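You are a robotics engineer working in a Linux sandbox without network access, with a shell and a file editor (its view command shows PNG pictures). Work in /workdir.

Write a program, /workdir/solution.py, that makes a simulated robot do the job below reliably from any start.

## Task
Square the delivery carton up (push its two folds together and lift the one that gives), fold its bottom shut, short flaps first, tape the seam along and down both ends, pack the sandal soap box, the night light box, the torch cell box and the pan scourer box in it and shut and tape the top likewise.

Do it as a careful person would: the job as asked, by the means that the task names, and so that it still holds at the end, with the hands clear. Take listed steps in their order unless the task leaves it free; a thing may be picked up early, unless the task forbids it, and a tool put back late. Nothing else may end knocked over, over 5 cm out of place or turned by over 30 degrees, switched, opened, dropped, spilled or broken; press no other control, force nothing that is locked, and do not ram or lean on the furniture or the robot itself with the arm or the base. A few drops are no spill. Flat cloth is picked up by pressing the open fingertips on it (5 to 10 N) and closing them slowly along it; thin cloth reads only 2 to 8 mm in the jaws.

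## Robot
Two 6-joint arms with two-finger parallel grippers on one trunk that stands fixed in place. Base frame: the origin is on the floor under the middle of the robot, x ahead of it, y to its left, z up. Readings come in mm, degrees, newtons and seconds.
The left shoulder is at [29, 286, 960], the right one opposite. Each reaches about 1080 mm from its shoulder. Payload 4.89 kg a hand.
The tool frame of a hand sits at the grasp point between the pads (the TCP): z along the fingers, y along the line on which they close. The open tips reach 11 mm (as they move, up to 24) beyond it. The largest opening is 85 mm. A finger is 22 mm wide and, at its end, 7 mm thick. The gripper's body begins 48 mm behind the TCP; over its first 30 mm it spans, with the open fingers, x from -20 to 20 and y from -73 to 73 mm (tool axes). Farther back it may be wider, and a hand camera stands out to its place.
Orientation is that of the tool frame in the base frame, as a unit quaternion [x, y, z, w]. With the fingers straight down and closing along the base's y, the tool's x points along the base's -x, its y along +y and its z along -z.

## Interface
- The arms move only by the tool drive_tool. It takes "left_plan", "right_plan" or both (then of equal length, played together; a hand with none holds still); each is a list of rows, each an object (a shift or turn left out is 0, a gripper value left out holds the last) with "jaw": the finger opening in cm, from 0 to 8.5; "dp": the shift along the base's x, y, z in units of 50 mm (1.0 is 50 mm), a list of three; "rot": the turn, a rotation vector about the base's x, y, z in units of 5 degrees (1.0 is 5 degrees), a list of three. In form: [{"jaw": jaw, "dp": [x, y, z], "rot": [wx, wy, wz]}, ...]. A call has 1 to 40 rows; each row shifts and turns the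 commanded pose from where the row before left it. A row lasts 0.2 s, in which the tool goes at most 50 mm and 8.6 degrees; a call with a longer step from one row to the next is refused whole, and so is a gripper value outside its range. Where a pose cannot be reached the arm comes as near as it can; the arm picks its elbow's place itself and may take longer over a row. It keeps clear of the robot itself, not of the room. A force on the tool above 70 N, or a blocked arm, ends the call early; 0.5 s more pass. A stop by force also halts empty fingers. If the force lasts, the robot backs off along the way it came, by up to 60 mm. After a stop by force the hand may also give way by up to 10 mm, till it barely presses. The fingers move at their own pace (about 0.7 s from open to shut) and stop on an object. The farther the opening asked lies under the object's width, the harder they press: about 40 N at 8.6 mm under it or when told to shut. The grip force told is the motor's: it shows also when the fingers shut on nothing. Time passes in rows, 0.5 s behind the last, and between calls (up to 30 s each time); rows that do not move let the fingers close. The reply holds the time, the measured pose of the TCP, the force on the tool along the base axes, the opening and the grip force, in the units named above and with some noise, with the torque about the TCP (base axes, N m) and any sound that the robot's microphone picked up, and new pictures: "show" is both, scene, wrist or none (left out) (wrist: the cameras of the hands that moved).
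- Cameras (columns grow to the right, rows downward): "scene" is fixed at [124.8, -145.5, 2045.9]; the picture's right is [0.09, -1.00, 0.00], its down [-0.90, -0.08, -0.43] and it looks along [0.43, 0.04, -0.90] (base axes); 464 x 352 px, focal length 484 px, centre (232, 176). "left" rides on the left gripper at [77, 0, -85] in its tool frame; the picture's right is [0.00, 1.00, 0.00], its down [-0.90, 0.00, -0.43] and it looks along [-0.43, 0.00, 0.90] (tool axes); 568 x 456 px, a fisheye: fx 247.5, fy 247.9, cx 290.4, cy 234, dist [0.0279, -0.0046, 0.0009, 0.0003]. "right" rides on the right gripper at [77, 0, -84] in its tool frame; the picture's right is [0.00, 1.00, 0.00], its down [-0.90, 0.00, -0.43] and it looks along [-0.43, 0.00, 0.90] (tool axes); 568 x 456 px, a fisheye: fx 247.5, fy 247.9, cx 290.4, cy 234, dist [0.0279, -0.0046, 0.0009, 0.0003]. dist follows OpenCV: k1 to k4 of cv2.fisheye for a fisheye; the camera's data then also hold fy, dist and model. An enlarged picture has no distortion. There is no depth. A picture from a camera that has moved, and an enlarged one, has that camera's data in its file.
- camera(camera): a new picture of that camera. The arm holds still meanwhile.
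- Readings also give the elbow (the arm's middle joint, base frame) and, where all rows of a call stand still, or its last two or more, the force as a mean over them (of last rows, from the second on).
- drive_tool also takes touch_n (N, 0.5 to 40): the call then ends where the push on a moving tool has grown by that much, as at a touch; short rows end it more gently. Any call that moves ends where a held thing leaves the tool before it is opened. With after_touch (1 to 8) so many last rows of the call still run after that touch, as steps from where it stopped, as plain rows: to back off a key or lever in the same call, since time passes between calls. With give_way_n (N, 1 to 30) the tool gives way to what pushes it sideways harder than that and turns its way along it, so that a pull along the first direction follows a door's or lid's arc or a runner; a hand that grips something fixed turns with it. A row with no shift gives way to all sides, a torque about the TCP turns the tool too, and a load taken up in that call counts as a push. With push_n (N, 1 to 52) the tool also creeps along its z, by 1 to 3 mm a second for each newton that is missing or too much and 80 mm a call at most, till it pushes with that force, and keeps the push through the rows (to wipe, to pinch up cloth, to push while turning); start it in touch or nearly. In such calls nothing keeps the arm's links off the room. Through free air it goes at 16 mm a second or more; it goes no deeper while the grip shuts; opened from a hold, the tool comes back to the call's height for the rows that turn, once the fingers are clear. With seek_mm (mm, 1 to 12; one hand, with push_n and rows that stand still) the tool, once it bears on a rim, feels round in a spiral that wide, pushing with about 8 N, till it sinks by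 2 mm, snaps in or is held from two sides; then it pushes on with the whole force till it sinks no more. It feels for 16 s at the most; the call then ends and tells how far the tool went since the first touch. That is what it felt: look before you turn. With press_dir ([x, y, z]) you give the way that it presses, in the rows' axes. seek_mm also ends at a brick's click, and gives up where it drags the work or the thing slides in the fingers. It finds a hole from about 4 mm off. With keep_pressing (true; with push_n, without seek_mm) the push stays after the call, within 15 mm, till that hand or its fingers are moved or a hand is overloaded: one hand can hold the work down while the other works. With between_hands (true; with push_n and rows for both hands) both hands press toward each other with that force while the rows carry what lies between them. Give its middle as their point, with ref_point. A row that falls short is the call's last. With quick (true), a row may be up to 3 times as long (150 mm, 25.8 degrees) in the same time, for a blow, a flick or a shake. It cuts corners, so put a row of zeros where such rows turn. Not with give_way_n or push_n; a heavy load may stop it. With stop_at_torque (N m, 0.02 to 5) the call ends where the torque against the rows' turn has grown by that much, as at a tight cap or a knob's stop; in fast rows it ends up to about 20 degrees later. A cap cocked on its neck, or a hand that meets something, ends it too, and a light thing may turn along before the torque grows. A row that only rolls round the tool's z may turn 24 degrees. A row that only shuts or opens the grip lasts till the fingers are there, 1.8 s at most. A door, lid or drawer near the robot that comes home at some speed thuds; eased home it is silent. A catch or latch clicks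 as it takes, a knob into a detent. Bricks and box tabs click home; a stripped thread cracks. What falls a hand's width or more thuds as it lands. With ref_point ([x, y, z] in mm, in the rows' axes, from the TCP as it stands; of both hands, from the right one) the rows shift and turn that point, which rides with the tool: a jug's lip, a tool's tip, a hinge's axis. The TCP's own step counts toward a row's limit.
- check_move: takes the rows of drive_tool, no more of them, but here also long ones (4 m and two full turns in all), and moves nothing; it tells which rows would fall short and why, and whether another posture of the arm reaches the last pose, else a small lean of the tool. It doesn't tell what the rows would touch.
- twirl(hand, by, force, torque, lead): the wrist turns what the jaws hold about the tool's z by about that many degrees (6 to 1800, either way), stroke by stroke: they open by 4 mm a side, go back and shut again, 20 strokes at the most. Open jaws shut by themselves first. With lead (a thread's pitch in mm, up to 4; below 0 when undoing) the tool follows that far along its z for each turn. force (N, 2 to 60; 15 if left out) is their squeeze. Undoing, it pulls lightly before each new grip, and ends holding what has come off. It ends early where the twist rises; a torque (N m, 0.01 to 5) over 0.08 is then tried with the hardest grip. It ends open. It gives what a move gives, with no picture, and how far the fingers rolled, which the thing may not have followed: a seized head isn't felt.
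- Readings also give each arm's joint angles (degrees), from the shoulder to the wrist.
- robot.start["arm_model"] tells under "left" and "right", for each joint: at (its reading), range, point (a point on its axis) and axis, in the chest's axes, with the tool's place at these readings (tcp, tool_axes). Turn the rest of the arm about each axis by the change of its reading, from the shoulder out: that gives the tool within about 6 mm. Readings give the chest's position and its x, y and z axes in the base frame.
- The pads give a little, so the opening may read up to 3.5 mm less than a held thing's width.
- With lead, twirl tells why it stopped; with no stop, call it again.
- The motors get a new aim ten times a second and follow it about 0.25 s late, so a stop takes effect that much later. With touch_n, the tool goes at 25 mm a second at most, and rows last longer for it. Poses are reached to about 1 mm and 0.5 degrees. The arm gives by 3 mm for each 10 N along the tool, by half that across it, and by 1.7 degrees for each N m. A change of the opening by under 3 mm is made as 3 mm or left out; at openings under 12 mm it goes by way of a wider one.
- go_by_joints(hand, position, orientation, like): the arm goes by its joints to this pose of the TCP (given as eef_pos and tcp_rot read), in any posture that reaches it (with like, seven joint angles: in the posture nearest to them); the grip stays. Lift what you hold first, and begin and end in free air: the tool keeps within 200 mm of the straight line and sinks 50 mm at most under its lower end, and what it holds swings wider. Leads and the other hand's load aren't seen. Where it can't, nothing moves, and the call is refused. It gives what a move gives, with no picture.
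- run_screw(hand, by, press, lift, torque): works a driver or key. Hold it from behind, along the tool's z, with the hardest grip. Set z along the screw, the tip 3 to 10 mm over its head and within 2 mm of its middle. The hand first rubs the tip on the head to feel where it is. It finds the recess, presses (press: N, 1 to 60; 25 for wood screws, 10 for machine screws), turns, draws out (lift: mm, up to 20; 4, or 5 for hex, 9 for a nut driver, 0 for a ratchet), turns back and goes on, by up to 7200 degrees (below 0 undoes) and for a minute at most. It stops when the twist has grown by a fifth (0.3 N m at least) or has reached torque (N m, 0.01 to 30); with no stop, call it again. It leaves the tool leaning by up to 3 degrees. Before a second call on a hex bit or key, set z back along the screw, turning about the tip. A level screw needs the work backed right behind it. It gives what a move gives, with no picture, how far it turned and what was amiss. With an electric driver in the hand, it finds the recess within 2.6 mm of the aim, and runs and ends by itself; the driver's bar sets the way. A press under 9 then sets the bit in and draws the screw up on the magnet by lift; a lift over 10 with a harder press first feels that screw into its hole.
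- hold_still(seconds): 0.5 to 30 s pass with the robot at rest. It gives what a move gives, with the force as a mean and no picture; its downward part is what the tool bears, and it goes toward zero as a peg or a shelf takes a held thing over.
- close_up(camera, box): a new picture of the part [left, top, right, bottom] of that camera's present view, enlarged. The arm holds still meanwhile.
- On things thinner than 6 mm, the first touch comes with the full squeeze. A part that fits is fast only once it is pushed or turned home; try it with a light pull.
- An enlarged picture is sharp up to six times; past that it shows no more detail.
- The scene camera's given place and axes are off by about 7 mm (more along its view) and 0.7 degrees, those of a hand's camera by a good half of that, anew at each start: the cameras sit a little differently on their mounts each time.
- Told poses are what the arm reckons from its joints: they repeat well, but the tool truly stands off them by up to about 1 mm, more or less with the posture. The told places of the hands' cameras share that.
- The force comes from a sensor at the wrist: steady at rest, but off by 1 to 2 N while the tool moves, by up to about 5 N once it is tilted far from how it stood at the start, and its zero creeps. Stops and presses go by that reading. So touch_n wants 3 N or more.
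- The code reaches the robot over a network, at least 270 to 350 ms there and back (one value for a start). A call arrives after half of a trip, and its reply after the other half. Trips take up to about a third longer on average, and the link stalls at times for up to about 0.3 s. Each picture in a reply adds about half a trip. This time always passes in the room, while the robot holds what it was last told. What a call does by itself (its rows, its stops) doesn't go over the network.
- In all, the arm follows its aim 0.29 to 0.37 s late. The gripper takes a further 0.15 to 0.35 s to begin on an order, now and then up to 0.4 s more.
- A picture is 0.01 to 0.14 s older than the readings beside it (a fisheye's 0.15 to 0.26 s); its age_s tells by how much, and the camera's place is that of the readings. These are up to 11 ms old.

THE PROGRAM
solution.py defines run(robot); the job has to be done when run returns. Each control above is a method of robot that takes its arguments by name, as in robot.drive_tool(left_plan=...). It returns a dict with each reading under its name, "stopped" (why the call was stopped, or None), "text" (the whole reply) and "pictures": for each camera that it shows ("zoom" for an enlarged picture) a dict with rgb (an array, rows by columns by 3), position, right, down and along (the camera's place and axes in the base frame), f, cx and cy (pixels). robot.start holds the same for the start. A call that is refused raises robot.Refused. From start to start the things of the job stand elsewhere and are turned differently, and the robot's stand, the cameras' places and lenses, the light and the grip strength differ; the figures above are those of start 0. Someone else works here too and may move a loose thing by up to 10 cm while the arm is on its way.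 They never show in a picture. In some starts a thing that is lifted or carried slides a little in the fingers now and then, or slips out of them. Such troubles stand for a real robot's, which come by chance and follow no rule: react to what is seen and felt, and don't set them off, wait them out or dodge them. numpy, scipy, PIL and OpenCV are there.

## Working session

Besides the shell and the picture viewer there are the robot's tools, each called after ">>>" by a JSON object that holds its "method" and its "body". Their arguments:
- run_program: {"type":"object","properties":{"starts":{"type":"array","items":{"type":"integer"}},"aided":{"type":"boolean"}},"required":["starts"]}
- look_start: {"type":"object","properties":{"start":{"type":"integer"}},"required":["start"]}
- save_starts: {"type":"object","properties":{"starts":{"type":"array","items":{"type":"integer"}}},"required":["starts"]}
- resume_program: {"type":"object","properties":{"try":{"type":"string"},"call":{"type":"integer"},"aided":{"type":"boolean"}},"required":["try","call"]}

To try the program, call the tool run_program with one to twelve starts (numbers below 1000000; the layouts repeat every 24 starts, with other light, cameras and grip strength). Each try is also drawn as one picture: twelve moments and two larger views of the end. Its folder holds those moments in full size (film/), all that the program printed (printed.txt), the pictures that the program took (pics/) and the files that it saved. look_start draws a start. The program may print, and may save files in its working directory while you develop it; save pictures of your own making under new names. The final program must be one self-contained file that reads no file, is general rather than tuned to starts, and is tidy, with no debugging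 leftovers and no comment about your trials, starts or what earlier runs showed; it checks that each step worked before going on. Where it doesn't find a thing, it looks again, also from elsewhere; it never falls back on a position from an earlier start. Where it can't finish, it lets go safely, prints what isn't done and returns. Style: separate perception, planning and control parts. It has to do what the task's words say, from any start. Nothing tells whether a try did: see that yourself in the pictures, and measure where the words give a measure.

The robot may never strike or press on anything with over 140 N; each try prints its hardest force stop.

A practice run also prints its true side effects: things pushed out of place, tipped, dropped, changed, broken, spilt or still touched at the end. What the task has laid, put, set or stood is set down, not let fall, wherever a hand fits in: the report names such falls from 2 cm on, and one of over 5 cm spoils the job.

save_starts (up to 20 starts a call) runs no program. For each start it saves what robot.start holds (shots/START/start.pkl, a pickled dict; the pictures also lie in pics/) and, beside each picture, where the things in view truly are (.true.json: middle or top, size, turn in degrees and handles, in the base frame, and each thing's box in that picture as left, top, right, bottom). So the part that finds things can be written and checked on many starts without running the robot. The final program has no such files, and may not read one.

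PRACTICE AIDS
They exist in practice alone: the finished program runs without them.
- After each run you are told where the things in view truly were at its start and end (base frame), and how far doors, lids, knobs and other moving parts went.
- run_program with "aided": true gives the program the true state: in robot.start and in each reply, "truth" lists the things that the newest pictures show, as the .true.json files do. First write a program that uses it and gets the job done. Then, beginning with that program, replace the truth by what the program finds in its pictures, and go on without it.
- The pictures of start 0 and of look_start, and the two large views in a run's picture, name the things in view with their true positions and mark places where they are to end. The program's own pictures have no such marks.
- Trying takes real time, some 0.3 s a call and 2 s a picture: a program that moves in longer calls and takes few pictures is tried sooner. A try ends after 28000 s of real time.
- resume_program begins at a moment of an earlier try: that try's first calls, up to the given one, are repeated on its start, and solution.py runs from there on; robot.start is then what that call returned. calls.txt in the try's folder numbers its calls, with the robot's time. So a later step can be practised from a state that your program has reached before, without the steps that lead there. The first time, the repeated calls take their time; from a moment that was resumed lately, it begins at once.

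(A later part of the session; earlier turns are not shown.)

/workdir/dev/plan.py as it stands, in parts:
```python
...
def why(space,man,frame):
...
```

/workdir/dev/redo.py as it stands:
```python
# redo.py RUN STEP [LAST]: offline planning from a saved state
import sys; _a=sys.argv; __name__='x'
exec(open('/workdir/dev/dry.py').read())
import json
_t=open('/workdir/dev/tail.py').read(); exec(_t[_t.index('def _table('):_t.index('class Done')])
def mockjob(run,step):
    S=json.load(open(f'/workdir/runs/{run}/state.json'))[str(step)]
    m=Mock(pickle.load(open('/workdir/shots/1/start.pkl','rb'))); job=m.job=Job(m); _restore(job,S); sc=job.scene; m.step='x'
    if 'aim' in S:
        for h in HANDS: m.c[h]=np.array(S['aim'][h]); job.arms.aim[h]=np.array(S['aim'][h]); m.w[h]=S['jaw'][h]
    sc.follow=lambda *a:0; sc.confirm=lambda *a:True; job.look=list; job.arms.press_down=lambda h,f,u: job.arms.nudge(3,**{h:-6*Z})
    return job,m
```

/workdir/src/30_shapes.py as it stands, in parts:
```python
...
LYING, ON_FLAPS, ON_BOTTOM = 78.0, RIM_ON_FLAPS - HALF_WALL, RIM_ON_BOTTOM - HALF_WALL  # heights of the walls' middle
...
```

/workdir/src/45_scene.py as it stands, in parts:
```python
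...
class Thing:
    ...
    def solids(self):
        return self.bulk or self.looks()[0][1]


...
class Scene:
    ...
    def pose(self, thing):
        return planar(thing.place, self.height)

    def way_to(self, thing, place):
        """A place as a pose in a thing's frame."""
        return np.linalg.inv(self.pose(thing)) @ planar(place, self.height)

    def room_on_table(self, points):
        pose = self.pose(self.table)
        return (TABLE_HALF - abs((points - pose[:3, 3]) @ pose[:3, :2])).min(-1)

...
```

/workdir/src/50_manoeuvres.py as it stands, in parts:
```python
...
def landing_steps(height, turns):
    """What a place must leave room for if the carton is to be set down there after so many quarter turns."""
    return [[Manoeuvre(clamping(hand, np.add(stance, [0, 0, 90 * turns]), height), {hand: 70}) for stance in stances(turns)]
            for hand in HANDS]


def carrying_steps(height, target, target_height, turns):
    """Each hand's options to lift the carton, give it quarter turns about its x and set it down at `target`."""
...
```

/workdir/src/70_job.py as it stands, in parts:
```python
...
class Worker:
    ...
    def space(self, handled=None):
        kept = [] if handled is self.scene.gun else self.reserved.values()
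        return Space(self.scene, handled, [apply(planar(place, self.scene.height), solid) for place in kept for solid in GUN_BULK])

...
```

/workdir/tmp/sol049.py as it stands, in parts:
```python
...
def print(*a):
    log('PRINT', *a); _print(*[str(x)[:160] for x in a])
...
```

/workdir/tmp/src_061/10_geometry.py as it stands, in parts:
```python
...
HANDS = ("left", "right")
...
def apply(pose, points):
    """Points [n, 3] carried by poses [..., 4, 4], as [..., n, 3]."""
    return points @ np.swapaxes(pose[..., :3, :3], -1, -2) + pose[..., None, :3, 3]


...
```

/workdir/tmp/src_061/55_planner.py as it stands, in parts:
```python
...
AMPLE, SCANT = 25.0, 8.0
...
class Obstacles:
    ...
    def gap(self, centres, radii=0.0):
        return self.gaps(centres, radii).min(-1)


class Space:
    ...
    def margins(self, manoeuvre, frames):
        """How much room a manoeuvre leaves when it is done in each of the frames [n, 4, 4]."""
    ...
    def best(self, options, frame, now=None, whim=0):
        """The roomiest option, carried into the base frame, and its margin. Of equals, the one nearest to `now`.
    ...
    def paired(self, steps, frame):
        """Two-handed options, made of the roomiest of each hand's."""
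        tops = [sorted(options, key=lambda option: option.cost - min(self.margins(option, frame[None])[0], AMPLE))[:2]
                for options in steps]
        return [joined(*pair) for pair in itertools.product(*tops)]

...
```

```bash
cd /workdir && export OMP_NUM_THREADS=1 && cat > tmp/a85.py <<'E'
exec(open('/workdir/dev/rv.py').read())
import time
job,m=mockjob('066_start85',3); sc=job.scene; c=sc.carton
steps=carrying_steps(LYING,np.eye(4),ON_FLAPS,1)
for p in ([434,-263,-50],[334,-188,-50],[359,-188,-40],[434,-288,-50],[430,-250,-60],[430,-260,-80],[430,-260,-90]):
    c.place=np.array(p,float); sp=job.space(c); F=sc.pose(c)
    pts=np.vstack(c.solids())
    print(p,'gap',round(sp.others.gap(apply(F,pts))-25+12.5),'foot',round(AMPLE+min(sc.room_on_table(apply(F,pts)).min()-5,0)/2.5))
    for h,opts in zip(HANDS,steps):
        ms=[sp.margins(o,F[None])[0] for o in opts]; k=int(np.argmax(ms))
        print('   ',h,k,round(ms[k]),why(sp,opts[k],F))
E
python tmp/a85.py; sed -n 1,111p src/20_robot.py
```

```text
[434, -263, -50] gap 11 foot 25
    left 7 16 {}
    right 2 14 {'r:tape gu': (14, 'near')}
[334, -188, -50] gap 5 foot 3
    left 7 22 {}
    right 7 3 {'rown': (-3, 'hover'), 'r:leaflet': (9, 'release')}
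[359, -188, -40] gap 10 foot 14
    left 7 5 {'lroom': (5, 'hover')}
    right 0 2 {'rown': (-1, 'hover'), 'r:leaflet': (10, 'release')}
[434, -288, -50] gap 29 foot 25
    left 7 10 {'l:sandal ': (14, 'lower'), 'l:night l': (10, 'lower')}
    right 2 3 {'rown': (-3, 'hover'), 'r:tape gu': (3, 'near')}
[430, -250, -60] gap -1 foot 25
    left 6 47 {}
    right 2 17 {}
[430, -260, -80] gap 25 foot 25
    left 6 38 {}
    right 0 28 {}
[430, -260, -90] gap 40 foot 25
    left 7 32 {}
    right 1 28 {}
# ======================================================================================
# The robot's model: joints, and balls that cover each arm (the left mirrors the right)
# ======================================================================================
SHOULDER = np.array([60.0, -420.0, 960.0])
SIDESTEP, UPPER_ARM, FOREARM, WRIST, TOOL = 134.0, 425.0, 392.0, 100.0, 242.0
JOINT_LOW = np.array([-120, -48, 12, -64, 12, -173])
JOINT_HIGH = np.array([120, 110, 158, 269, 145, 173])
MIRROR = {"left": np.array([1.0, -1.0, 1.0]), "right": np.ones(3)}


def tip_length(jaw):
    """How far the fingertips stand beyond the TCP."""
    return np.interp(jaw, [0, 20, 40, 52, 60, 70, 85], [24, 23.5, 21.7, 20, 18.5, 16, 11])


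def inverse_kinematics(hand, pose):
    """Joint angles (elbow up) for poses, and the room left in reach and joint ranges, as mm."""
    x, z, tcp = (pose[..., :3, k] * MIRROR[hand] for k in (0, 2, 3))
    wrist = tcp - TOOL * z - SHOULDER
    radius = np.hypot(wrist[..., 0], wrist[..., 1])
    q1 = np.degrees(np.arctan2(wrist[..., 1], wrist[..., 0]) - np.arcsin(np.minimum(SIDESTEP / radius, 1)))
    ahead, side = heading(q1), heading(q1 + 90)
    link = unit(np.cross(z, side))
    end = wrist - WRIST * link
    out, up = dot(end, ahead), end[..., 2]
    span = np.hypot(out, up)
    q3 = np.arccos(np.clip((span ** 2 - UPPER_ARM ** 2 - FOREARM ** 2) / (2 * UPPER_ARM * FOREARM), -1, 1))
    q2 = np.arctan2(out, up) - np.arctan2(FOREARM * np.sin(q3), UPPER_ARM + FOREARM * np.cos(q3))
    q4 = q2 + q3 - np.arctan2(-link[..., 2], dot(link, ahead))
    q5 = np.arccos(np.clip(dot(z, side), -1, 1))
    q6 = np.arctan2(dot(x, np.cross(link, z)), -dot(x, link))
    joints = np.concatenate([q1[..., None], np.degrees(np.stack([q2, q3, q4, q5, q6], -1))], -1)
    within = 4 * np.minimum(joints - JOINT_LOW, JOINT_HIGH - joints).min(-1)
    return joints, np.minimum.reduce([within, UPPER_ARM + FOREARM - 5 - span, radius - SIDESTEP - 15])


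def forward_kinematics(hand, joints):
    """Tool poses for joint angles, and the points [..., 9, 3] between which the links run."""
    q1, q2, q3, q4, q5, q6 = np.moveaxis(np.asarray(joints, float)[..., None], -2, 0)
    ahead, side = heading(q1[..., 0]), heading(q1[..., 0] + 90)
    elbow = SHOULDER + UPPER_ARM * (ahead * sind(q2) + Z * cosd(q2))
    end = elbow + FOREARM * (ahead * sind(q2 + q3) + Z * cosd(q2 + q3))
    link = ahead * cosd(q2 + q3 - q4) - Z * sind(q2 + q3 - q4)
    z = side * cosd(q5) + np.cross(side, link) * sind(q5)
    x = -link * cosd(q6) + np.cross(link, z) * sind(q6)
    wrist = end + SIDESTEP * side + WRIST * link
    points = [SHOULDER + 138 * side, elbow + 138 * side, elbow + 7 * side, end + 7 * side,
              end + SIDESTEP * side, end + SIDESTEP * side - 18 * link, wrist,
              0.96 * elbow + 0.04 * SHOULDER + 180 * side, SHOULDER + 175 * side]
    mirror = MIRROR[hand]
    return pose_of((wrist + TOOL * z) * mirror, x * mirror, z * mirror), np.stack(points, -2) * mirror


# A link runs between two points, has a radius at each and is covered by so many balls.
LINKS = [(8, 8, 58, 58, 1), (0, 1, 62, 60, 6), (7, 7, 58, 58, 1), (2, 3, 52, 42, 8), (3, 4, 52, 42, 3), (5, 6, 42, 42, 3)]
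LINK_MIX = np.array([np.eye(9)[a] * (1 - t) + np.eye(9)[b] * t
                     for a, b, _, _, n in LINKS for t in np.linspace(0, 1, n)])
LINK_RADII = np.concatenate([np.linspace(ra, rb, n) for _, _, ra, rb, n in LINKS])
LINK_BULGES = np.r_[18, 12, np.zeros(6), np.linspace(10, 25, 7), 40, 4, 9, np.full(4, 14), 22, 0]  # of the housings
ARM = slice(0, len(LINK_RADII) + 2)
FINGERS = slice(len(LINK_RADII) + 9, len(LINK_RADII) + 15)
PALM = np.array([(0, 0, -258, 41), (0, 0, -200, 41), (0, 0, -140, 40), (0, 0, -85, 28),  # with the wrist and the camera
                 (81, 0, -98, 19), (52, 0, -110, 14), (-37, 0, -100, 19)], float)
Body = namedtuple("Body", "centres radii joints room")


def hand_balls(jaw):
    """The hand with its fingers, as rows of x, y, z, radius in the tool frame."""
    balls = list(PALM)
    for depth, out, radius in ((-65, 42 + jaw / 7, 20), (-32, jaw / 2 + 15, 16), (-8, jaw / 2 + 5, 12),
                               (tip_length(jaw) - 10, jaw / 2 + 3, 11)):
        balls += [(0, out, depth, radius), (0, -out, depth, radius)]
    return np.array(balls, float)


def ball_gaps(a, b, part_a=slice(None), part_b=slice(None)):
    """The gaps between the balls of two bodies (or of parts of them)."""
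    pa, pb = a.centres[..., part_a, :], b.centres[..., part_b, :]
    squared = dot(pa, pa)[..., None] + dot(pb, pb)[..., None, :] - 2 * pa @ np.swapaxes(pb, -1, -2)
    return np.sqrt(np.maximum(squared, 0)) - a.radii[part_a, None] - b.radii[part_b]


def arms_gap(a, b, slack=0):
    """The room between two arms. The robot itself stops short of the other arm's links; `slack` is for the hands."""
    gaps = ball_gaps(a, b) - 17
    gaps[..., ARM.stop:, ARM.stop:] += 17 + slack
    return gaps.min((-1, -2))


def links_gap(hand, pose, block, half_size):
    """The room between an arm's links, at tool poses, and a block at poses of its own."""
    links = LINK_MIX @ forward_kinematics(hand, inverse_kinematics(hand, pose)[0])[1]
    outside = np.maximum(abs(apply(np.linalg.inv(block), links)) - half_size, 0)
    return (np.linalg.norm(outside, axis=-1) - LINK_RADII - LINK_BULGES[:len(LINK_RADII)]).min(-1)


def arm_body(hand, pose, jaw, load=None):
    """The arm's balls at tool poses, and its room toward its limits and the robot's own body."""
    joints, room = inverse_kinematics(hand, pose)
    local = hand_balls(jaw) if load is None else np.vstack([hand_balls(jaw), load])
    links = LINK_MIX @ forward_kinematics(hand, joints)[1]
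    body = Body(np.concatenate([links, apply(pose, local[:, :3])], -2), np.r_[LINK_RADII, local[:, 3]], joints, None)
    x, y, z = np.moveaxis(body.centres[..., 11:, :], -1, 0)
    plate = np.hypot(np.hypot(np.maximum(x - 185, 0), np.maximum(abs(y) - 540, 0)), np.maximum(z - 797, 0))
    column = np.hypot(np.hypot(x - SHOULDER[0], abs(y) + SHOULDER[1]), np.maximum(z - 965, 0)) - 88
    mast = np.hypot(x + 80, y) - 85
    trunk = (np.minimum.reduce([plate, column, mast]) - body.radii[11:]).min(-1)
    folded = ball_gaps(body, body, slice(1, 5), slice(17, None)).min((-1, -2)) - 22
    return body._replace(room=np.minimum.reduce([room, trunk, folded]))
```

```bash
cd /workdir && export OMP_NUM_THREADS=1 && cat > tmp/a85.py <<'E'
exec(open('/workdir/dev/rv.py').read())
import time
job,m=mockjob('066_start85',3); sc=job.scene; c=sc.carton
steps=carrying_steps(LYING,np.eye(4),ON_FLAPS,1)+landing_steps(LYING,0)
sp0=job.space(c); F0=sc.pose(c); p0=c.place.copy()
for p in ([430,-260,-80],[430,-260,-90],[410,-240,-80]):
    c.place=p0; tg=sc.way_to(c,np.array(p,float)); st=carrying_steps(LYING,tg,LYING,0)
    print(p,'way',round(sp0.best(sp0.paired(st,F0),F0)[1]),[round(max(sp0.margins(x,F0[None])[0] for x in h)) for h in st])
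    c.place=np.array(p,float); sp=job.space(c); F=sc.pose(c)
    for opts in steps:
        for s in (sp,sp0):
            ms=[s.margins(o,F[None])[0] for o in opts]; k=int(np.argmax(ms))
            print('   ',list(opts[0].jaws),k,round(ms[k]),why(s,opts[k],F))
E
python tmp/a85.py
```

```text
[430, -260, -80] way 8 [39, 26]
    ['left'] 6 38 {}
    ['left'] 6 38 {}
    ['right'] 0 28 {}
    ['right'] 7 -4 {'rown': (-13, 'hover'), 'r:leaflet': (-2, 'release')}
    ['left'] 11 54 {}
    ['left'] 11 54 {}
    ['right'] 10 49 {}
    ['right'] 13 15 {'rown': (-11, 'hover')}
[430, -260, -90] way 7 [39, 19]
    ['left'] 7 32 {}
    ['left'] 7 32 {}
    ['right'] 1 28 {}
    ['right'] 7 -8 {'rown': (-13, 'hover')}
    ['left'] 11 45 {}
    ['left'] 11 45 {}
    ['right'] 10 49 {}
    ['right'] 13 7 {'rown': (-13, 'hover')}
[410, -240, -80] way 8 [30, 26]
    ['left'] 6 37 {}
    ['left'] 6 37 {}
    ['right'] 1 36 {}
    ['right'] 7 -4 {'rown': (-13, 'hover')}
    ['left'] 11 45 {}
    ['left'] 11 45 {}
    ['right'] 10 49 {}
    ['right'] 13 16 {'rown': (-9, 'hover')}
```

```bash
cd /workdir && cat dev/dry.py dev/dryall.sh dev/drops3.py; grep -n "handled\|\.gaps(\|\.margin(" src/*.py dev/*.py | cut -c1-190
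```

```text
exec(open('/workdir/dev/lib.py').read())
class Mock:
    class Refused(Exception): pass
    def __init__(s,st):
        s.start=st; s.t=0; s.n=0; s.w={h:85. for h in HANDS}; s.job=None; s.worst={}
        s.c={h:Arms(s).measured(h) for h in HANDS}
    def reply(s,stop=None):
        d={'stopped':stop,'text':'','time_s':s.t,'pictures':{}}
        for h in HANDS:
            d[h+'_eef_pos']=s.c[h][:3,3]; d[h+'_tcp_rot']=Rotation.from_matrix(s.c[h][:3,:3]).as_quat(); d[h+'_ft_force']=[0,0,0]; d[h+'_width']=max(s.w[h],22 if s.w[h]==0 else 0); d[h+'_finger_force']=20
        # clamp force
        gap=np.linalg.norm(s.c['left'][:3,3]-s.c['right'][:3,3])
        if s.w['left']==70 and gap<260: u=unit(s.c['right'][:3,3]-s.c['left'][:3,3]); d['right_ft_force']=17*u; d['left_ft_force']=-17*u
        if s.w['left']==60 and s.w['right']==60 and s.c['left'][2,3]<775 and s.c['right'][2,3]>890: d['right_ft_force']=[0,0,15]
        return d
    def note(s,k,v):
        if v<s.worst.get(k,(1e9,))[0]: s.worst[k]=(round(float(v)),s.step)
    def drive_tool(s,left_plan=None,right_plan=None,touch_n=None,**kw):
        pl={h:v for h,v in(('left',left_plan),('right',right_plan)) if v}; s.n+=1; P={h:[] for h in HANDS}; stop=None
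        assert len(set(map(len,pl.values())))==1 and max(map(len,pl.values()))<=40
        for i in range(len(next(iter(pl.values())))):
            for h,v in pl.items():
                r=v[i]; assert np.linalg.norm(r['dp'])<=1.001 and np.linalg.norm(r['rot'])<=1.72,r
                p=s.c[h][:3,3]+np.array(r['dp'])*50; s.c[h]=turn(np.array(r['rot'])*5)@s.c[h]; s.c[h][:3,3]=p; s.w[h]=r['jaw']*10
            for h in HANDS: P[h].append(s.c[h])
            s.t+=.2
            if touch_n and s.step.startswith('find') and min(s.c[h][2,3] for h in HANDS)<758.5: stop='changed by'; break
        s.t+=.9
        B={h:arm_body(h,np.array(P[h]),s.w[h]) for h in HANDS}
        s.note('room',min(b.room.min() for b in B.values()))
        s.note('links',arms_gap(B['left'],B['right'],99).min())
        sc=s.job.scene
        if sc.table.place is not None:
            for th in (sc.leaflet,sc.tray,sc.table):
                O=Obstacles([apply(sc.pose(th),x) for x in th.solids()])
                if not s.step.startswith('pack') or th is not sc.tray: s.note(th.name,min(O.gap(b.centres,b.radii).min() for b in B.values()))
        return s.reply(stop)
    def hold_still(s,seconds): s.t+=seconds; return s.reply()
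def dry(i,verbose=False):
    table,places=pickle.load(open(f'/workdir/tmp/layout{i}.pkl','rb'))
    m=Mock(pickle.load(open(f'/workdir/shots/{i}/start.pkl','rb'))); job=m.job=Job(m); sc=job.scene; m.pics=0
    def survey(v):
        sc.height=740; sc.table.place=_table(table)
        for x,p in zip([sc.carton,sc.gun,sc.tray,sc.leaflet]+sc.boxes,places): x.place=np.array(p,float)
        return []
    def look(c): m.pics+=len(c); return list(c)
    sc.survey=survey; sc.correct_height=lambda *a:None; sc.follow=lambda *a:0; sc.confirm=lambda *a:True; job.look=look
    job.arms.press_down=lambda h,f,u: job.arms.nudge(3,**{h:-2*Z})+0
    log=[]; choose=job.choose
    def ch(thing,options,*a):
        plan,mg=job.space(thing).best(options,sc.pose(thing),job.arms.aim)
        if mg<5 and f'{m.step[:9]}:{list(plan.phases)[2 if len(plan.phases)>2 else 1]}={mg:.0f}' not in log: log.append(f'{m.step[:9]}:{list(plan.phases)[2 if len(plan.phases)>2 else 1]}={mg:.0f}')
        return choose(thing,options,*a)
    job.choose=ch; t0=time.time(); pl=[]
    carry=job.carry
    def cr(turns,*a):
        carry(turns,*a); pl.append(m.step[:4]+('~' if turns==0 else '')+str(sc.carton.place.round().astype(int).tolist()).replace(' ',''))
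    job.carry=cr
    for name,step in job.steps():
        m.step=name; t1=time.time(); before=None if sc.carton.place is None else (sc.carton.place.copy(),sc.gun.place.copy())
        try: step()
        except Failed as e:
            print(i,'FAILED',name,e,pl,log,flush=True)
            if verbose: raise
            return job
        if before and abs(before[0]-sc.carton.place).max()>1 and name.startswith('squ'): pl.append(name[:4]+str(sc.carton.place.round().astype(int).tolist()).replace(' ',''))
        if before and abs(before[1]-sc.gun.place).max()>1 and name.startswith(('make','squ')): pl.append('GUN'+str((sc.gun.place-before[1]).round().astype(int).tolist()).replace(' ',''))
        if verbose: print(name,'%.0f %.0fs'%(m.t,time.time()-t1),flush=True)
    print(i,f'ok t{m.t:.0f} calls{m.n} pics{m.pics} cpu{time.time()-t0:.0f}',*pl,{k:(v[0],v[1][:9]) for k,v in m.worst.items() if v[0]<5},*log,flush=True)
    return job
gun_in_hand=lambda v,t,g:g
Scene.glance=lambda *a:False
untaped=lambda *a:[]
_d=Roller._drive
Roller._drive=lambda s,leg,step:(leg[3][-1,0],_d(s,leg,step)[1])
if __name__=='__main__':
    _route=Space.route; _routes=[]
    def route(s,starts,goals,jaws,loads,still):
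        if loads:
            sc=s.scene
            _routes.append(dict(starts={h:p.copy() for h,p in starts.items()},goals=goals,jaws=jaws,loads=loads,still=still,others=s.others.planes,handled=s.handled.planes,table=sc.table.place.copy()))
        return _route(s,starts,goals,jaws,loads,still)
    Space.route=route
    dry(int(sys.argv[1]),len(sys.argv)==2)
    pickle.dump(_routes,open(f'/workdir/tmp/routes{sys.argv[1]}.pkl','wb'))
#!/bin/bash
cd /workdir; export OMP_NUM_THREADS=1
L="${@:-$(seq 0 23)}"; echo $L | tr ' ' '\n' | xargs -P2 -I{} python3 dev/dry.py {} -q 2>&1 | sort -n
# fault injection: several drops of the gun in travel, each followed by its recovery
DROP = {'at': None}
_drv = Arms._drive
def _drive(self, rows, touch):
    if DROP['at'] is not None and 'right' in rows and 'right' in self.carrying:
        n = len(rows['right'])
        if DROP['at'] >= n: DROP['at'] -= n
        else:
            r = DROP['at']; DROP['at'] = None; w = self.width('right') + 8
            part = {h: p[:r + 4] for h, p in rows.items()}
            part['right'] = [dict(row, jaw=w / 10) if k >= r else row for k, row in enumerate(part['right'])]
            _drv(self, part, None); log('    INJECTED DROP', r, n)
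            for j in (w, 0): self.reply = self.robot.drive_tool(right_plan=[{'jaw': j / 10}] * 2)
            self.forget_aims()
            return f'stopped in row {r + 1} (right hand): the held thing left the tool'
    return _drv(self, rows, touch)
Arms._drive = _drive
_steps0 = _steps
def _steps(job):
    rnd = np.random.default_rng(int(abs(sum(ROBOT.start['chest position']) + job.arms.aim['left'][0, 3]) * 1000) + 1)
    def dropping():
        done = []
        def step():
            job.ready_gun()
            if done: return
            job.bring(taping_steps(job.rim)); job.travel({}); job.pick_gun()
            plan = job.choose(job.scene.carton, tape_start_options(job.rim, job.held['right'].grip))
            done.append(1); back = rnd.random() < 0.3
            if not back: DROP['at'] = int(rnd.integers(8, 36))
            job.travel({h: p[0] for h, p in plan.phases['hover'].items()}, plan.jaws)
            DROP['at'] = int(rnd.integers(8, 30))
            job.put_gun()
        return step
    S = _steps0(job)
    return S[:5] + [(f'drop {k}', dropping()) for k in range(DROPS)] + S[5:6]
DROPS = 3
src/55_planner.py:34:        return self.gaps(centres, radii).min(-1)
src/55_planner.py:38:    """The room as it is believed to be. `handled` may be touched by the hands; `absent` is not there."""
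src/55_planner.py:40:    def __init__(self, scene, handled=None, reserved=(), absent=()):
src/55_planner.py:49:        self.handled = Obstacles(solids([thing for thing in present if thing is handled]))
src/55_planner.py:50:        self.others = Obstacles(map(rooted, solids([thing for thing in present if thing is not handled]) + list(reserved)))
src/55_planner.py:58:        gaps[..., ARM] = np.minimum(gaps[..., ARM], self.handled.true_gaps(body.centres[..., ARM, :], radii[ARM]))
src/55_planner.py:59:        return np.minimum(gaps, self.others.gaps(body.centres, radii))
src/55_planner.py:62:        gaps = self.gaps(body, touching)
src/55_planner.py:75:        margins = [self.margin(body, True, manoeuvre.snug).min(-1) for body in bodies]
src/55_planner.py:165:            stations = np.vstack([stations, others.joints[self.margin(others) > 0]])
src/55_planner.py:170:        wanted = wanted_gaps(gap, body.centres, ends.centres, self.margin(ends))
src/55_planner.py:171:        clear = ((self.gaps(body) >= wanted).all(-1) & (body.room >= wanted.max(-1))).all(-1)
src/70_job.py:30:    def space(self, handled=None):
src/70_job.py:31:        kept = [] if handled is self.scene.gun else self.reserved.values()
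src/70_job.py:32:        return Space(self.scene, handled, [apply(planar(place, self.scene.height), solid) for place in kept for solid in GUN_BULK])
src/70_job.py:188:                if aim[2, 3] < 1150 and overhead.margin(arm_body(hand, shift(height * way) @ aim, 85), touching=True) > 0:
dev/dry.py:81:            _routes.append(dict(starts={h:p.copy() for h,p in starts.items()},goals=goals,jaws=jaws,loads=loads,still=still,others=s.others.planes,handled=s.handled.planes,tabl
dev/plan.py:26:            note(h[0]+'room',b.room.min()); note(h[0]+'low',(b.centres[...,2]-r-740)[...,:FINGERS.start].min()); note(h[0]+'own',space.handled.gap(b.centres[...,ARM,:],r[ARM])
dev/routes.py:4:    sc=Scene(); sc.height=740; sc.table.place=r['table']; s=Space(sc); s.others.planes=r['others']; s.handled.planes=r['handled']; return s
```

```bash
cd /workdir && awk '/^== 5/,/^== 6/' runs/066_start89/log.txt | cut -c1-220 | head -70
```

```text
== 5 drop 0 (call 76, t 277)
    place for tape gun [ 350.5 -672.7  374.8]
PRINT Could not drop 0: there is no clear way for the arms
  77 t283 note_fall:1783 r0 L[ 259.7 -167.7 1077.6] F[ 0.3 -0.3 -1.1] w85/0 R[ 385.8 -285.7 1120.6] F[ 1.3 -1.1 -0.2] w85/0 
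  78 t285 back_off:1914 r4 L[ 259.5 -167.6 1097.7] F[ 0.3 -0.2 -1. ] w85/0 R[ 385.5 -285.4 1140.8] F[ 1.2 -1.3 -0.4] w85/0 
  79 t288 back_off:1914 r5 L[ 259.3 -167.2 1137.3] F[ 0.5  0.9 -0.9] w85/0 R[ 384.8 -285.3 1180.4] F[ 1.4 -1.4 -0.7] w85/0 
  80 t292 back_off:1914 r6 L[ 259.3 -166.9 1197.4] F[ 0.3  0.3 -0.7] w85/0 
== 5 drop 0 (call 80, t 292)
    place for tape gun [ 350.5 -672.7  374.8]
PRINT Could not drop 0: there is no clear way for the arms
  81 t296 note_fall:1783 r0 L[ 259.3 -166.9 1197.3] F[ 0.3  0.5 -0.9] w85/0 R[ 384.8 -285.3 1180.4] F[ 1.  -1.3 -0.4] w85/0 
== 5 drop 0 (call 81, t 296)
    place for tape gun [ 350.5 -672.7  374.8]
PRINT Could not drop 0: there is no clear way for the arms
  82 t300 note_fall:1783 r0 L[ 259.3 -166.9 1197.4] F[ 0.4  0.4 -0.9] w85/0 R[ 384.8 -285.3 1180.4] F[ 0.9 -1.2 -0.6] w85/0 
== 5 drop 0 (call 82, t 300)
    place for tape gun [ 350.5 -672.7  374.8]
  83 t310 travel:1798 r40 L[ 452.1  259.8 1180.9] F[-0.7 -0.7 -0.3] w85/0 R[ 428.1 -609.8  906.3] F[ 0.8 -0.6 -0.4] w50/0 
  84 t312 travel:1798 r10 L[ 430.   329.4 1179.7] F[ 0.  -1.1  0.2] w85/0 R[ 394.3 -652.4  858.3] F[0.6 0.3 0.4] w50/0 
  85 cam right
    locate tape gun [ 390.8 -653.1  375.6] share 0.57 moved 1.7 spread [0.6 0.5 0.3] 
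    confirm 1.739252566353235 [ 390.8 -653.1  375.6] []
    locate tray [502.5 105.6 125.8] share 0.00 moved 0.0 spread [25. 25. 12.] 
    locate torch cell box [536.4 123.8 128. ] share 0.00 moved 0.0 spread [25. 25. 12.] 
    locate sandal soap box [408.3  33.  127.3] share 0.00 moved 0.0 spread [25. 25. 12.] 
    locate night light box [467.8  85.4 123.2] share 0.00 moved 0.0 spread [25. 25. 12.] 
    locate pan scourer box [595.7 177.4 122.6] share 0.00 moved 0.0 spread [25. 25. 12.] 
  86 t318 grip_gun:2154 r9 R[ 417.3 -645.9  772.4] F[ 0.6 -0.1  0. ] w50/0 
  87 t320 grip_gun:2156 r3 R[ 417.2 -646.   772.3] F[-0.3 -0.3  0.5] w22/31 
  88 t325 slide_gun:2285 r17 R[ 376.9 -664.7  772.1] F[ 1.5 -0.2 -0.2] w22/31 
  89 t327 release:1779 r3 R[ 376.8 -664.6  772.1] F[ 0.6  0.1 -0.4] w50/0 
  90 t329 slide_gun:2289 r5 R[ 353.4 -671.6  857.7] F[ 0.6  0.1 -0.4] w51/0 
    place for carton [ 460.2 -236.3  -40. ]
  91 t336 travel:1798 r26 L[440.2 -29.7 979.5] F[0.8 0.9 0.2] w70/0 R[ 379.7 -392.3  978.8] F[ 1.1 -2.6 -0.2] w71/0 
  92 cam left
  93 cam right
    locate carton [ 410.  -213.4  -99.1   90.    90.    53.7   52.8] share 0.74 moved 2.7 spread [0.3 0.5 0.2 4.  4.  0.8 1. ] 
    confirm 2.7271790278148007 [ 410.2 -212.1  -99.4] [90.  90.  53.3 53. ]
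    locate tape gun [ 350.5 -672.7  374.8] share 0.00 moved 0.0 spread [25. 25. 12.] 
    locate tray [502.5 109.4 126.5] share 0.17 moved 4.9 spread [1.3 1.1 0.6] 
    locate torch cell box [507.7 206.9  81.8] share 0.46 moved 105.6 spread [1.9 4.9 3.5] 
    locate sandal soap box [452.4  16.9 176. ] share 0.20 moved 65.6 spread [1.7 4.3 5.1] 
    locate night light box [463.9  79.4 124.4] share 0.04 moved 7.6 spread [12.4  8.7 10.9] 
  94 t343 carry:2072 r7 L[435.6 -59.6 883.8] F[1.2 1.3 0.9] w70/0 R[ 385.1 -365.1  883.8] F[ 0.7 -2.5  0.1] w71/0 
  95 t346 carry:2075 r6 L[432.6 -78.  868.9] F[1.3 1.3 1.1] w70/0 R[ 388.  -346.3  869.2] F[ 1.1 -2.2 -0.2] w70/0 
  96 t348 carry:2076 r7 L[432.7 -82.3 869. ] F[ 3.4 16.1  0.5] w71/4 R[ 389.4 -342.5  869.1] F[ -1.  -16.7  -0.3] w72/3 
  97 t352 carry:2081 r14 L[ 389.6 -100.7  894.1] F[-4.9 15.2 -0.9] w71/4 R[ 481.5 -348.2  894.9] F[  5.6 -15.9  -0.8] w72/4 
  98 t355 carry:2081 r12 L[ 358.5 -152.6  893.1] F[-11.8   9.6  -2.2] w71/3 R[ 561.6 -322.4  894.5] F[ 10.9 -11.   -1.2] w72/4 
  99 t357 carry:2085 r4 L[ 359.6 -152.3  868.9] F[-11.2   8.7   3.2] w72/5 R[ 562.2 -322.   869.6] F[ 12.7 -11.8   0.3] w72/5 
  100 t358 carry:2086 r7 L[ 353.4 -145.9  871.2] F[ 0.1 -0.9 -1.8] w70/0 R[ 568.  -327.1  871.3] F[-0.3 -1.6 -0.9] w68/0 stopped in row 4 (left hand): the held thing left the tool; the comman
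  101 t360 carry:2086 r4 L[ 342.3 -137.4  882.9] F[ 0.1 -0.4 -1.3] w70/0 R[ 578.3 -335.7  883. ] F[-0.1 -1.8 -0.7] w71/0 
  102 t362 carry:2087 r4 L[ 319.  -117.8  977.6] F[ 0.1  0.2 -1.9] w70/0 R[ 601.4 -354.4  977.7] F[-0.1 -1.9 -1.1] w71/0 
  103 t365 travel:1798 r10 L[ 405.8 -181.1 1120.8] F[ 0.1  0.1 -1.2] w85/0 R[ 414.9 -389.9 1077.6] F[ 1.1 -1.4 -0.3] w85/0 
  104 cam left
  105 cam right
    locate carton [ 460.3 -236.8  -39.7   90.    90.    52.3   53.8] share 0.84 moved 1.0 spread [0.4 0.3 0.2 4.  4.  1.1 1.2] 
  106 t371 travel:1798 r19 L[ 430.3  328.9 1180.6] F[-0.3 -0.7  0.1] w85/0 R[ 430.1 -559.8 1179.6] F[ 0.2 -0.3 -0.3] w85/0 
  107 t377 travel:1798 r26 L[ 430.3  329.1 1180.5] F[-0.2 -1.2  0.1] w85/0 R[ 368.6 -667.6  858.1] F[ 0.7 -0.4  0.3] w50/0 
  108 cam right
    locate tape gun [ 351.9 -673.5  375.9] share 0.54 moved 3.3 spread [0.8 0.5 0.3] 
    confirm 3.3427047954568967 [ 351.9 -673.5  375.9] []
    locate tray [502.5 105.6 125.8] share 0.00 moved 0.0 spread [25. 25. 12.] 
    locate torch cell box [536.4 123.8 128. ] share 0.00 moved 0.0 spread [25. 25. 12.] 
    locate sandal soap box [408.3  33.  127.3] share 0.00 moved 0.0 spread [25. 25. 12.] 
    locate night light box [467.8  85.4 123.2] share 0.00 moved 0.0 spread [25. 25. 12.] 
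    locate pan scourer box [595.7 177.4 122.6] share 0.00 moved 0.0 spread [25. 25. 12.] 
  109 t383 grip_gun:2154 r9 R[ 393.8 -661.4  772.9] F[ 0.4 -0.4  0.8] w50/0 
  110 t385 grip_gun:2156 r3 R[ 393.7 -661.7  772.8] F[ 0.5 -0.9  0.7] w22/31 
  111 t388 pick_gun:2166 r10 R[ 393.5 -661.9  882. ] F[ 0.6 -0.5 -4.2] w22/30 
  112 cam right
```

```bash
cd /workdir && awk '/^== 7/,0' runs/066_start82/log.txt | grep -v " cam " | cut -c1-250 | head -90
```

```text
== 7 drop 2 (call 179, t 601)
  180 t607 travel:1798 r26 L[ 430.   329.9 1180.1] F[ 0.2 -0.4  0. ] w85/0 R[ 429.7 -559.9 1179.9] F[ 0.  -0.7 -0.1] w50/0 
  181 t614 travel:1798 r26 L[ 429.9  330.  1180.1] F[ 0.  -0.4  0.3] w85/0 R[ 381.8 -650.9  857.3] F[ 1.1 -1.4  0.3] w50/0 
    locate tape gun [ 361.7 -663.8  387.7] share 0.67 moved 6.0 spread [0.7 0.5 0.3] 
    confirm 5.980272928869207 [ 361.7 -663.8  387.7] []
    locate tray [458.7 164.9 157.1] share 0.00 moved 0.0 spread [25. 25. 12.] 
    locate torch cell box [437.2 126.5 159.3] share 0.00 moved 0.0 spread [25. 25. 12.] 
    locate sandal soap box [501.5 274.8 159.7] share 0.00 moved 0.0 spread [25. 25. 12.] 
    locate night light box [477.3 198.1 -24.7] share 0.00 moved 0.0 spread [25. 25. 12.] 
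    locate pan scourer box [416.3  53.2 154.3] share 0.00 moved 0.0 spread [25. 25. 12.] 
  183 t619 grip_gun:2154 r9 R[ 400.4 -643.6  772.4] F[ 0.8 -0.9 -0.1] w50/0 
  184 t622 grip_gun:2156 r3 R[ 400.2 -643.7  772.5] F[ 1.5 -1.3 -0.4] w22/36 
  185 t624 pick_gun:2166 r10 R[ 400.5 -643.8  881.3] F[ 1.2 -1.5 -4.9] w22/36 
    in hand gun (array([ 2.2, -0.3, -2.3]), array([ 0.1, -0.6, -0.1]))
  187 t635 travel:1798 r40 L[ 430.   329.9 1180.1] F[-0.2 -0.1  0.2] w85/0 R[ 664.8 -577.7 1101.3] F[ 0.4 -1.3 -5.5] w22/36 
  188 t643 travel:1798 r37 L[ 447.3 -284.3 1042.8] F[-0.2  0.5  0. ] w85/0 R[ 581.6 -514.  1133.6] F[ 0.8 -1.3 -4.7] w22/36 
  189 t652 travel:1798 r32 L[ 429.8  329.4 1180. ] F[-0.4 -0.1  0.2] w85/0 R[ 675.  -564.9 1122.7] F[ 0.3 -1.1  0.2] w30/0 heard: thud 
    INJECTED DROP 28 40
  190 t653 travel:1798 r2 R[ 675.2 -564.6 1123.1] F[ 0.1 -1.3 -0.1] w30/0 
  191 t655 travel:1798 r2 R[ 675.2 -564.6 1123.1] F[ 0.6 -1.  -0.3] w0/28 
PRINT Could not drop 2: what the right hand held has slipped out
  192 t657 note_fall:1783 r0 L[ 429.8  329.4 1180. ] F[-0.5 -0.1  0.2] w85/0 R[ 675.2 -564.7 1123.1] F[ 0.3 -1.  -0.1] w0/28 
  193 t659 back_off:1914 r4 R[ 675.1 -565.  1143. ] F[ 1.3 -0.9 -0.7] w0/29 
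  194 t662 back_off:1914 r5 R[ 675.3 -564.9 1182.6] F[ 0.6 -1.  -0.5] w0/28 
  195 t665 travel:1798 r10 L[ 559.9  120.  1150.3] F[-0.6  0.1  0.3] w85/0 R[ 560.4 -440.3 1149.8] F[ 0.9 -0.6  0. ] w85/0 
  198 t670 travel:1798 r14 L[ 579.7    0.2 1089.7] F[-0.9 -0.2  0.8] w85/0 R[ 579.9 -340.1 1090.3] F[-0.2 -1.2  0.9] w85/0 
  201 t677 travel:1798 r26 L[ 579.6    0.1 1090. ] F[-0.8 -0.2 -0.2] w85/0 R[ 579.3 -359.1 1090. ] F[ 0.8 -0.4  0.4] w85/0 
    locate carton [ 487.1 -351.3  -59.3   90.    90.    53.7   52.5] share 0.95 moved 0.4 spread [0.2 0.3 0.1 4.  4.  0.7 0.9] 
  204 t687 travel:1798 r40 L[ 430.6  330.4 1179.8] F[-0.6 -0.6 -0.2] w85/0 R[ 700.  -776.   981.9] F[ 0.4 -1.4 -1.6] w85/0 
  206 t691 travel:1798 r10 L[ 430.5  330.4 1179.9] F[-0.4 -0.5  0.1] w85/0 R[ 553.5 -766.5 1019.8] F[ 1.3 -0.8 -0.5] w85/0 
    rediscover tape gun True [ 854.3 -713.4  106.5] 0  
== 7 drop 2 (call 207, t 691)
  208 t702 travel:1798 r10 L[ 429.5  329.7 1180.3] F[-0.4 -0.4  0.4] w85/0 R[ 782.1 -601.4  902.5] F[ 0.8 -0.7 -0.5] w0/27 
    locate tape gun [ 853.9 -714.9  105.8] share 0.82 moved 2.7 spread [0.4 0.8 0.3] 
    confirm 2.674855711753482 [ 853.9 -713.9  106.2] []
    locate tray [458.7 164.9 157.1] share 0.00 moved 0.0 spread [25. 25. 12.] 
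    locate torch cell box [437.2 126.5 159.3] share 0.00 moved 0.0 spread [25. 25. 12.] 
    locate sandal soap box [501.5 274.8 159.7] share 0.00 moved 0.0 spread [25. 25. 12.] 
    locate night light box [477.3 198.1 -24.7] share 0.00 moved 0.0 spread [25. 25. 12.] 
    locate pan scourer box [416.3  53.2 154.3] share 0.00 moved 0.0 spread [25. 25. 12.] 
  210 t707 rake_gun:2250 r11 R[ 782.5 -602.2  824.8] F[ 0.6 -0.6  1.7] w0/28 stopped in row 11 (right hand): the force on the tool changed by as mu
  211 t709 rake_gun:2251 r3 R[ 782.4 -602.2  824.7] F[ 0.2 -0.3  6.4] w0/27 
  212 t711 rake_gun:2251 r3 R[ 782.4 -602.2  824.7] F[0.1 0.3 8.6] w0/28 
  213 t715 rake_gun:2252 r16 R[ 722.  -637.5  820.9] F[ 1.1 -0.4 -0.6] w0/28 
  214 t718 rake_gun:2253 r9 R[ 747.5 -622.1  913.2] F[ 1.1 -0.8 -0.8] w0/27 
  215 t725 travel:1798 r31 L[ 559.6  120.4 1149.6] F[-0.6 -0.7  0.5] w85/0 R[ 560.6 -439.8 1150.4] F[ 1.1 -0.9 -1. ] w85/0 
  218 t730 travel:1798 r14 L[ 580.4   -0.2 1090.5] F[-1.2  0.1  0.7] w85/0 R[ 579.9 -340.4 1089.5] F[ 0.5 -0.7  0.2] w85/0 
  221 t737 travel:1798 r26 L[ 580.4   -0.4 1090.2] F[-0.3 -0.2  0.4] w85/0 R[ 579.9 -359.4 1089.7] F[ 0.1 -0.2  0.4] w85/0 
    locate carton [ 487.2 -351.4  -59.3   90.    90.    53.6   52.5] share 0.95 moved 0.1 spread [0.2 0.3 0.1 4.  4.  0.7 0.9] 
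  224 t747 travel:1798 r39 L[ 429.8  329.9 1179.9] F[-0.4 -0.9  0.5] w85/0 R[ 698.7 -870.1  937.3] F[ 0.6 -1.1 -1. ] w85/0 
  226 t750 travel:1798 r10 L[ 430.1  330.2 1181. ] F[-0.4 -0.6  0.5] w85/0 R[ 588.2 -808.2 1063.9] F[ 1.3 -1.2 -0.8] w85/0 
    rediscover tape gun True [ 841.2 -715.6  120.5] 0  
    place for tape gun [ 801.2 -715.6  120.5]
  228 t764 travel:1798 r26 L[ 429.7  330.4 1180.6] F[-0.5 -0.1  0.4] w85/0 R[ 834.3 -718.4  862.4] F[-23.7 -11.3   9.3] w50/0 
    locate tape gun [ 839.7 -715.6  120.4] share 0.47 moved 1.8 spread [0.7 0.9 0.4] 
    confirm 1.7530536556294507 [ 841.1 -715.7  120.5] []
    locate tray [458.7 164.9 157.1] share 0.00 moved 0.0 spread [25. 25. 12.] 
    locate torch cell box [437.2 126.5 159.3] share 0.00 moved 0.0 spread [25. 25. 12.] 
    locate sandal soap box [501.5 274.8 159.7] share 0.00 moved 0.0 spread [25. 25. 12.] 
    locate night light box [477.3 198.1 -24.7] share 0.00 moved 0.0 spread [25. 25. 12.] 
    locate pan scourer box [416.3  53.2 154.3] share 0.00 moved 0.0 spread [25. 25. 12.] 
  230 t766 grip_gun:2154 r9 R[ 834.7 -714.6  859.9] F[-2.5  2.2 -0.3] w50/0 stopped in row 1 (right hand): the force on the tool changed by as muc
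PRINT Could not drop 2: the fingers met something by the tape gun
  231 t768 note_fall:1783 r0 L[ 430.5  330.7 1180.2] F[-0.3  0.   0.3] w85/0 R[ 834.9 -715.3  860.4] F[-3.4  1.9  0.9] w50/0 
  232 t770 back_off:1914 r4 R[ 834.6 -716.   879.3] F[-3.9  0.6 -1.5] w50/0 
  233 t773 back_off:1914 r5 R[ 834.2 -716.3  920.6] F[-1.1 -0.4  0.4] w50/0 
  234 t777 back_off:1914 r6 R[ 834.1 -716.3  980.7] F[ 0.4 -0.5  0.5] w50/0 
== 7 drop 2 (call 234, t 777)
    place for tape gun [ 801.1 -715.7  120.5]
  235 t779 travel:1798 r5 L[ 431.   330.  1179.8] F[-0.1  0.   0.2] w85/0 R[ 835.  -717.4  943.9] F[-1.3 -1.1 -0.1] w50/0 stopped in row 3 (right hand): the force on the tool passed its limit 
PRINT Could not drop 2: stopped in row 3 (right hand): the force on the tool passed its limit at 70 N (the readings are from after the stop); the commanded pose is now the measured one
  236 t780 note_fall:1783 r0 L[ 430.3  330.4 1179.9] F[-0.4 -0.4  0.3] w85/0 R[ 834.7 -716.5  953.2] F[-5.9  1.1 -0.7] w50/0 
  237 t783 back_off:1914 r4 R[ 834.4 -716.7  970.8] F[-4.9  1.1 -2.5] w50/0 
  238 t786 back_off:1914 r5 R[ 834.4 -717.3 1011.2] F[-5.8  0.8 -2.8] w50/0 
== 7 drop 2 (call 238, t 786)
    place for tape gun [ 801.1 -715.7  120.5]
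  239 t788 travel:1798 r8 L[ 430.3  330.4 1180. ] F[-1.   0.2  0.5] w85/0 R[ 828.2 -714.7  860.7] F[ 0.1 -1.3  1.1] w50/0 stopped in row 8 (right hand): the force on the tool passed its limit 
PRINT Could not drop 2: stopped in row 8 (right hand): the force on the tool passed its limit at 112 N (the readings are from after the stop); the commanded pose is now the measured one
  240 t790 note_fall:1783 r0 L[ 430.5  330.2 1179.9] F[-1.2  0.   0.5] w85/0 R[ 828.6 -715.1  860.7] F[-2.8 -0.4  0. ] w50/0 
  241 t792 back_off:1914 r4 R[ 828.3 -715.1  881.3] F[-0.8 -0.1  0.4] w50/0 
  242 t795 back_off:1914 r5 R[ 828.1 -715.2  920.9] F[ 0.5 -1.1  0.3] w50/0 
  243 t799 back_off:1914 r6 R[ 828.  -715.8  980.9] F[ 0.4 -1.1  0.6] w50/0 
== 7 drop 2 (call 243, t 799)
    place for tape gun [ 801.1 -715.7  120.5]
  244 t800 travel:1798 r5 L[ 430.5  330.4 1179.9] F[-0.6 -0.2  0.5] w85/0 R[ 829.3 -716.5  965.1] F[-4.3 -0.4 -1.2] w53/0 stopped in row 3 (right hand): the force on the tool passed its limit 
PRINT Could not drop 2: stopped in row 3 (right hand): the force on the tool passed its limit at 70 N (the readings are from after the stop); the commanded pose is now the measured one
  245 t802 note_fall:1783 r0 L[ 430.5  330.3 1179.9] F[-0.4 -0.1  0.9] w85/0 R[ 829.2 -716.5  965.2] F[-4.5  0.3 -0.2] w53/0 
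  246 t804 back_off:1914 r4 R[ 829.5 -716.7  985.2] F[-4.6  0.1 -1.5] w50/0 
  247 t807 back_off:1914 r5 R[ 829.7 -716.9 1025.2] F[-5.2 -0.3 -1.9] w50/0 
    place for tape gun [ 801.1 -715.7  120.5]
```

```bash
cd /workdir && export OMP_NUM_THREADS=1 && grep -n "TABLE\|SHELF\|WALL\b" src/30_shapes.py src/45_scene.py | head -20; grep -n "      table" runs/066_start82/log.txt; grep -n "^228\|^229\|^239\|^244" runs/066_start82/calls.txt | cut -c1-300; python - <<'E'
import re
t=open('/workdir/runs/066_start82/texts.txt').read()
print(t[:300]); 
i=t.find('112 N'); print(t[i-400:i+1500])
E
ls runs/066_start82/film
```

```text
src/30_shapes.py:5:HALF_LENGTH, HALF_WIDTH, HALF_WALL, FLAP, CARD = 112.0, 76.5, 51.0, 75.0, 3.4
src/30_shapes.py:6:RIM_ON_FLAPS = 2 * HALF_WALL + FLAP
src/30_shapes.py:7:RIM_ON_BOTTOM = 2 * HALF_WALL + CARD / 2
src/30_shapes.py:8:LYING, ON_FLAPS, ON_BOTTOM = 78.0, RIM_ON_FLAPS - HALF_WALL, RIM_ON_BOTTOM - HALF_WALL  # heights of the walls' middle
src/30_shapes.py:56:        solids += [panel(start, end, HALF_WALL * Y), panel(start + inset, end - inset, (HALF_WALL + FLAP - drop) * Y)]
src/30_shapes.py:62:    u, v, foot = HALF_LENGTH + CARD / 2, HALF_WIDTH + CARD / 2, rim - 2 * HALF_WALL
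src/30_shapes.py:76:    pose = shift(Z * (HALF_WIDTH + CARD / 2)) @ turn(-90 * open_side * X) @ shift(-Z * (RIM_ON_BOTTOM - HALF_WALL))
src/30_shapes.py:91:TABLE_HALF = np.array([350.0, 600.0])
src/30_shapes.py:92:WALL_AND_SHELF = [cuboid((360, 650), (-1500, 1500), (-700, 1500)), cuboid((130, 650), (-750, 750), (640, 1500))]
src/45_scene.py:73:        self.table = Thing("table", bulk=WALL_AND_SHELF)
src/45_scene.py:89:        return (TABLE_HALF - abs((points - pose[:3, 3]) @ pose[:3, :2])).min(-1)
29:      table [ 543.4 -252.9   -1. ]  
228:228 764.0 s drive_tool
229:229 764.3 s camera
239:239 788.1 s drive_tool
244:244 800.3 s drive_tool
--- 14 ['stopped', 'text', 'time_s', 'chest position', 'chest axes', 'stopped in row 13 (left hand)', 'pictures']
time_s: 38.5
left_eef_pos: [248.9, 16.3, 758.7]
left_tcp_rot: [0.123, 0.992, 0.0, -0.001]
left_ft_force: [-0.3, -0.2, 1.5]
left_moment: [0.03, -0.1, -0.01]
left_width: 60.5
left_finger_f
finger_force: 0.0
right_joint angles: [-28.0, 47.9, 0.0, 67.9, 128.1, 98.0, -149.6]
right_elbow: [342.0, -562.0, 1245.0]
left joints allow a turn about the tool's z of: [160.0, -180.0]
right joints allow a turn about the tool's z of: [320.0, -20.0]
chest position: [0.1, 0.1, 959.8]
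chest axes: [[1.0, 0.0001, 0.0002], [-0.0001, 1.0, -0.0001], [-0.0002, 0.0001, 1.0]]
stops so far: 2, the hardest at 112 N
stopped in row 8 (right hand): the force on the tool passed its limit at 112 N (the readings are from after the stop); the commanded pose is now the measured one
--- 244 ['stopped', 'text', 'time_s', 'chest position', 'chest axes', 'stops so far', 'stopped in row 3 (right hand)', 'pictures']
time_s: 800.3
left_eef_pos: [430.5, 330.4, 1179.9]
left_tcp_rot: [0.0, 1.0, -0.002, 0.001]
left_ft_force: [-0.6, -0.2, 0.5]
left_moment: [0.03, -0.09, 0.0]
left_width: 85.3
left_finger_force: 0.2
left_joint angles: [-7.1, -18.0, 0.0, 99.5, 81.6, 89.8, -7.1]
left_elbow: [-70.1, 397.0, 1363.9]
right_eef_pos: [829.3, -716.5, 965.1]
right_tcp_rot: [0.863, -0.488, 0.112, 0.065]
right_ft_force: [-4.3, -0.4, -1.2]
right_moment: [-0.03, -0.15, 0.21]
right_width: 52.7
right_finger_force: 0.1
right_joint angles: [-28.2, 42.6, 0.0, 61.6, 117.0, 97.6, -150.1]
right_elbow: [316.8, -549.8, 1273.0]
left joints allow a turn about the tool's z of: [160.0, -180.0]
right joints allow a turn about the tool's z of: [320.0, -20.0]
chest position: [0.1, 0.1, 959.8]
chest axes: [[1.0, 0.0001, 0.0001], [-0.0001, 1.0, -0.0001], [-0.0001, 0.0001, 1.0]]
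stops so far: 3, the hardest at 112 N
stopped in row 3 (right hand): the force on the tool passed its limit at 70 N (the readings are from after the stop); the commanded pose is now the measured one
--- 248 ['stopped', 'text', 'time_s', 'chest position', 'chest axes', 'stops so far', 'stopped in row 8 (right hand)', 'pictures']
time_s: 809.7
left_eef_pos: [429.
00_0s.png
01_33s.png
02_61s.png
03_92s.png
04_133s.png
05_203s.png
06_267s.png
07_341s.png
08_442s.png
09_548s.png
10_687s.png
11_818s.png
```

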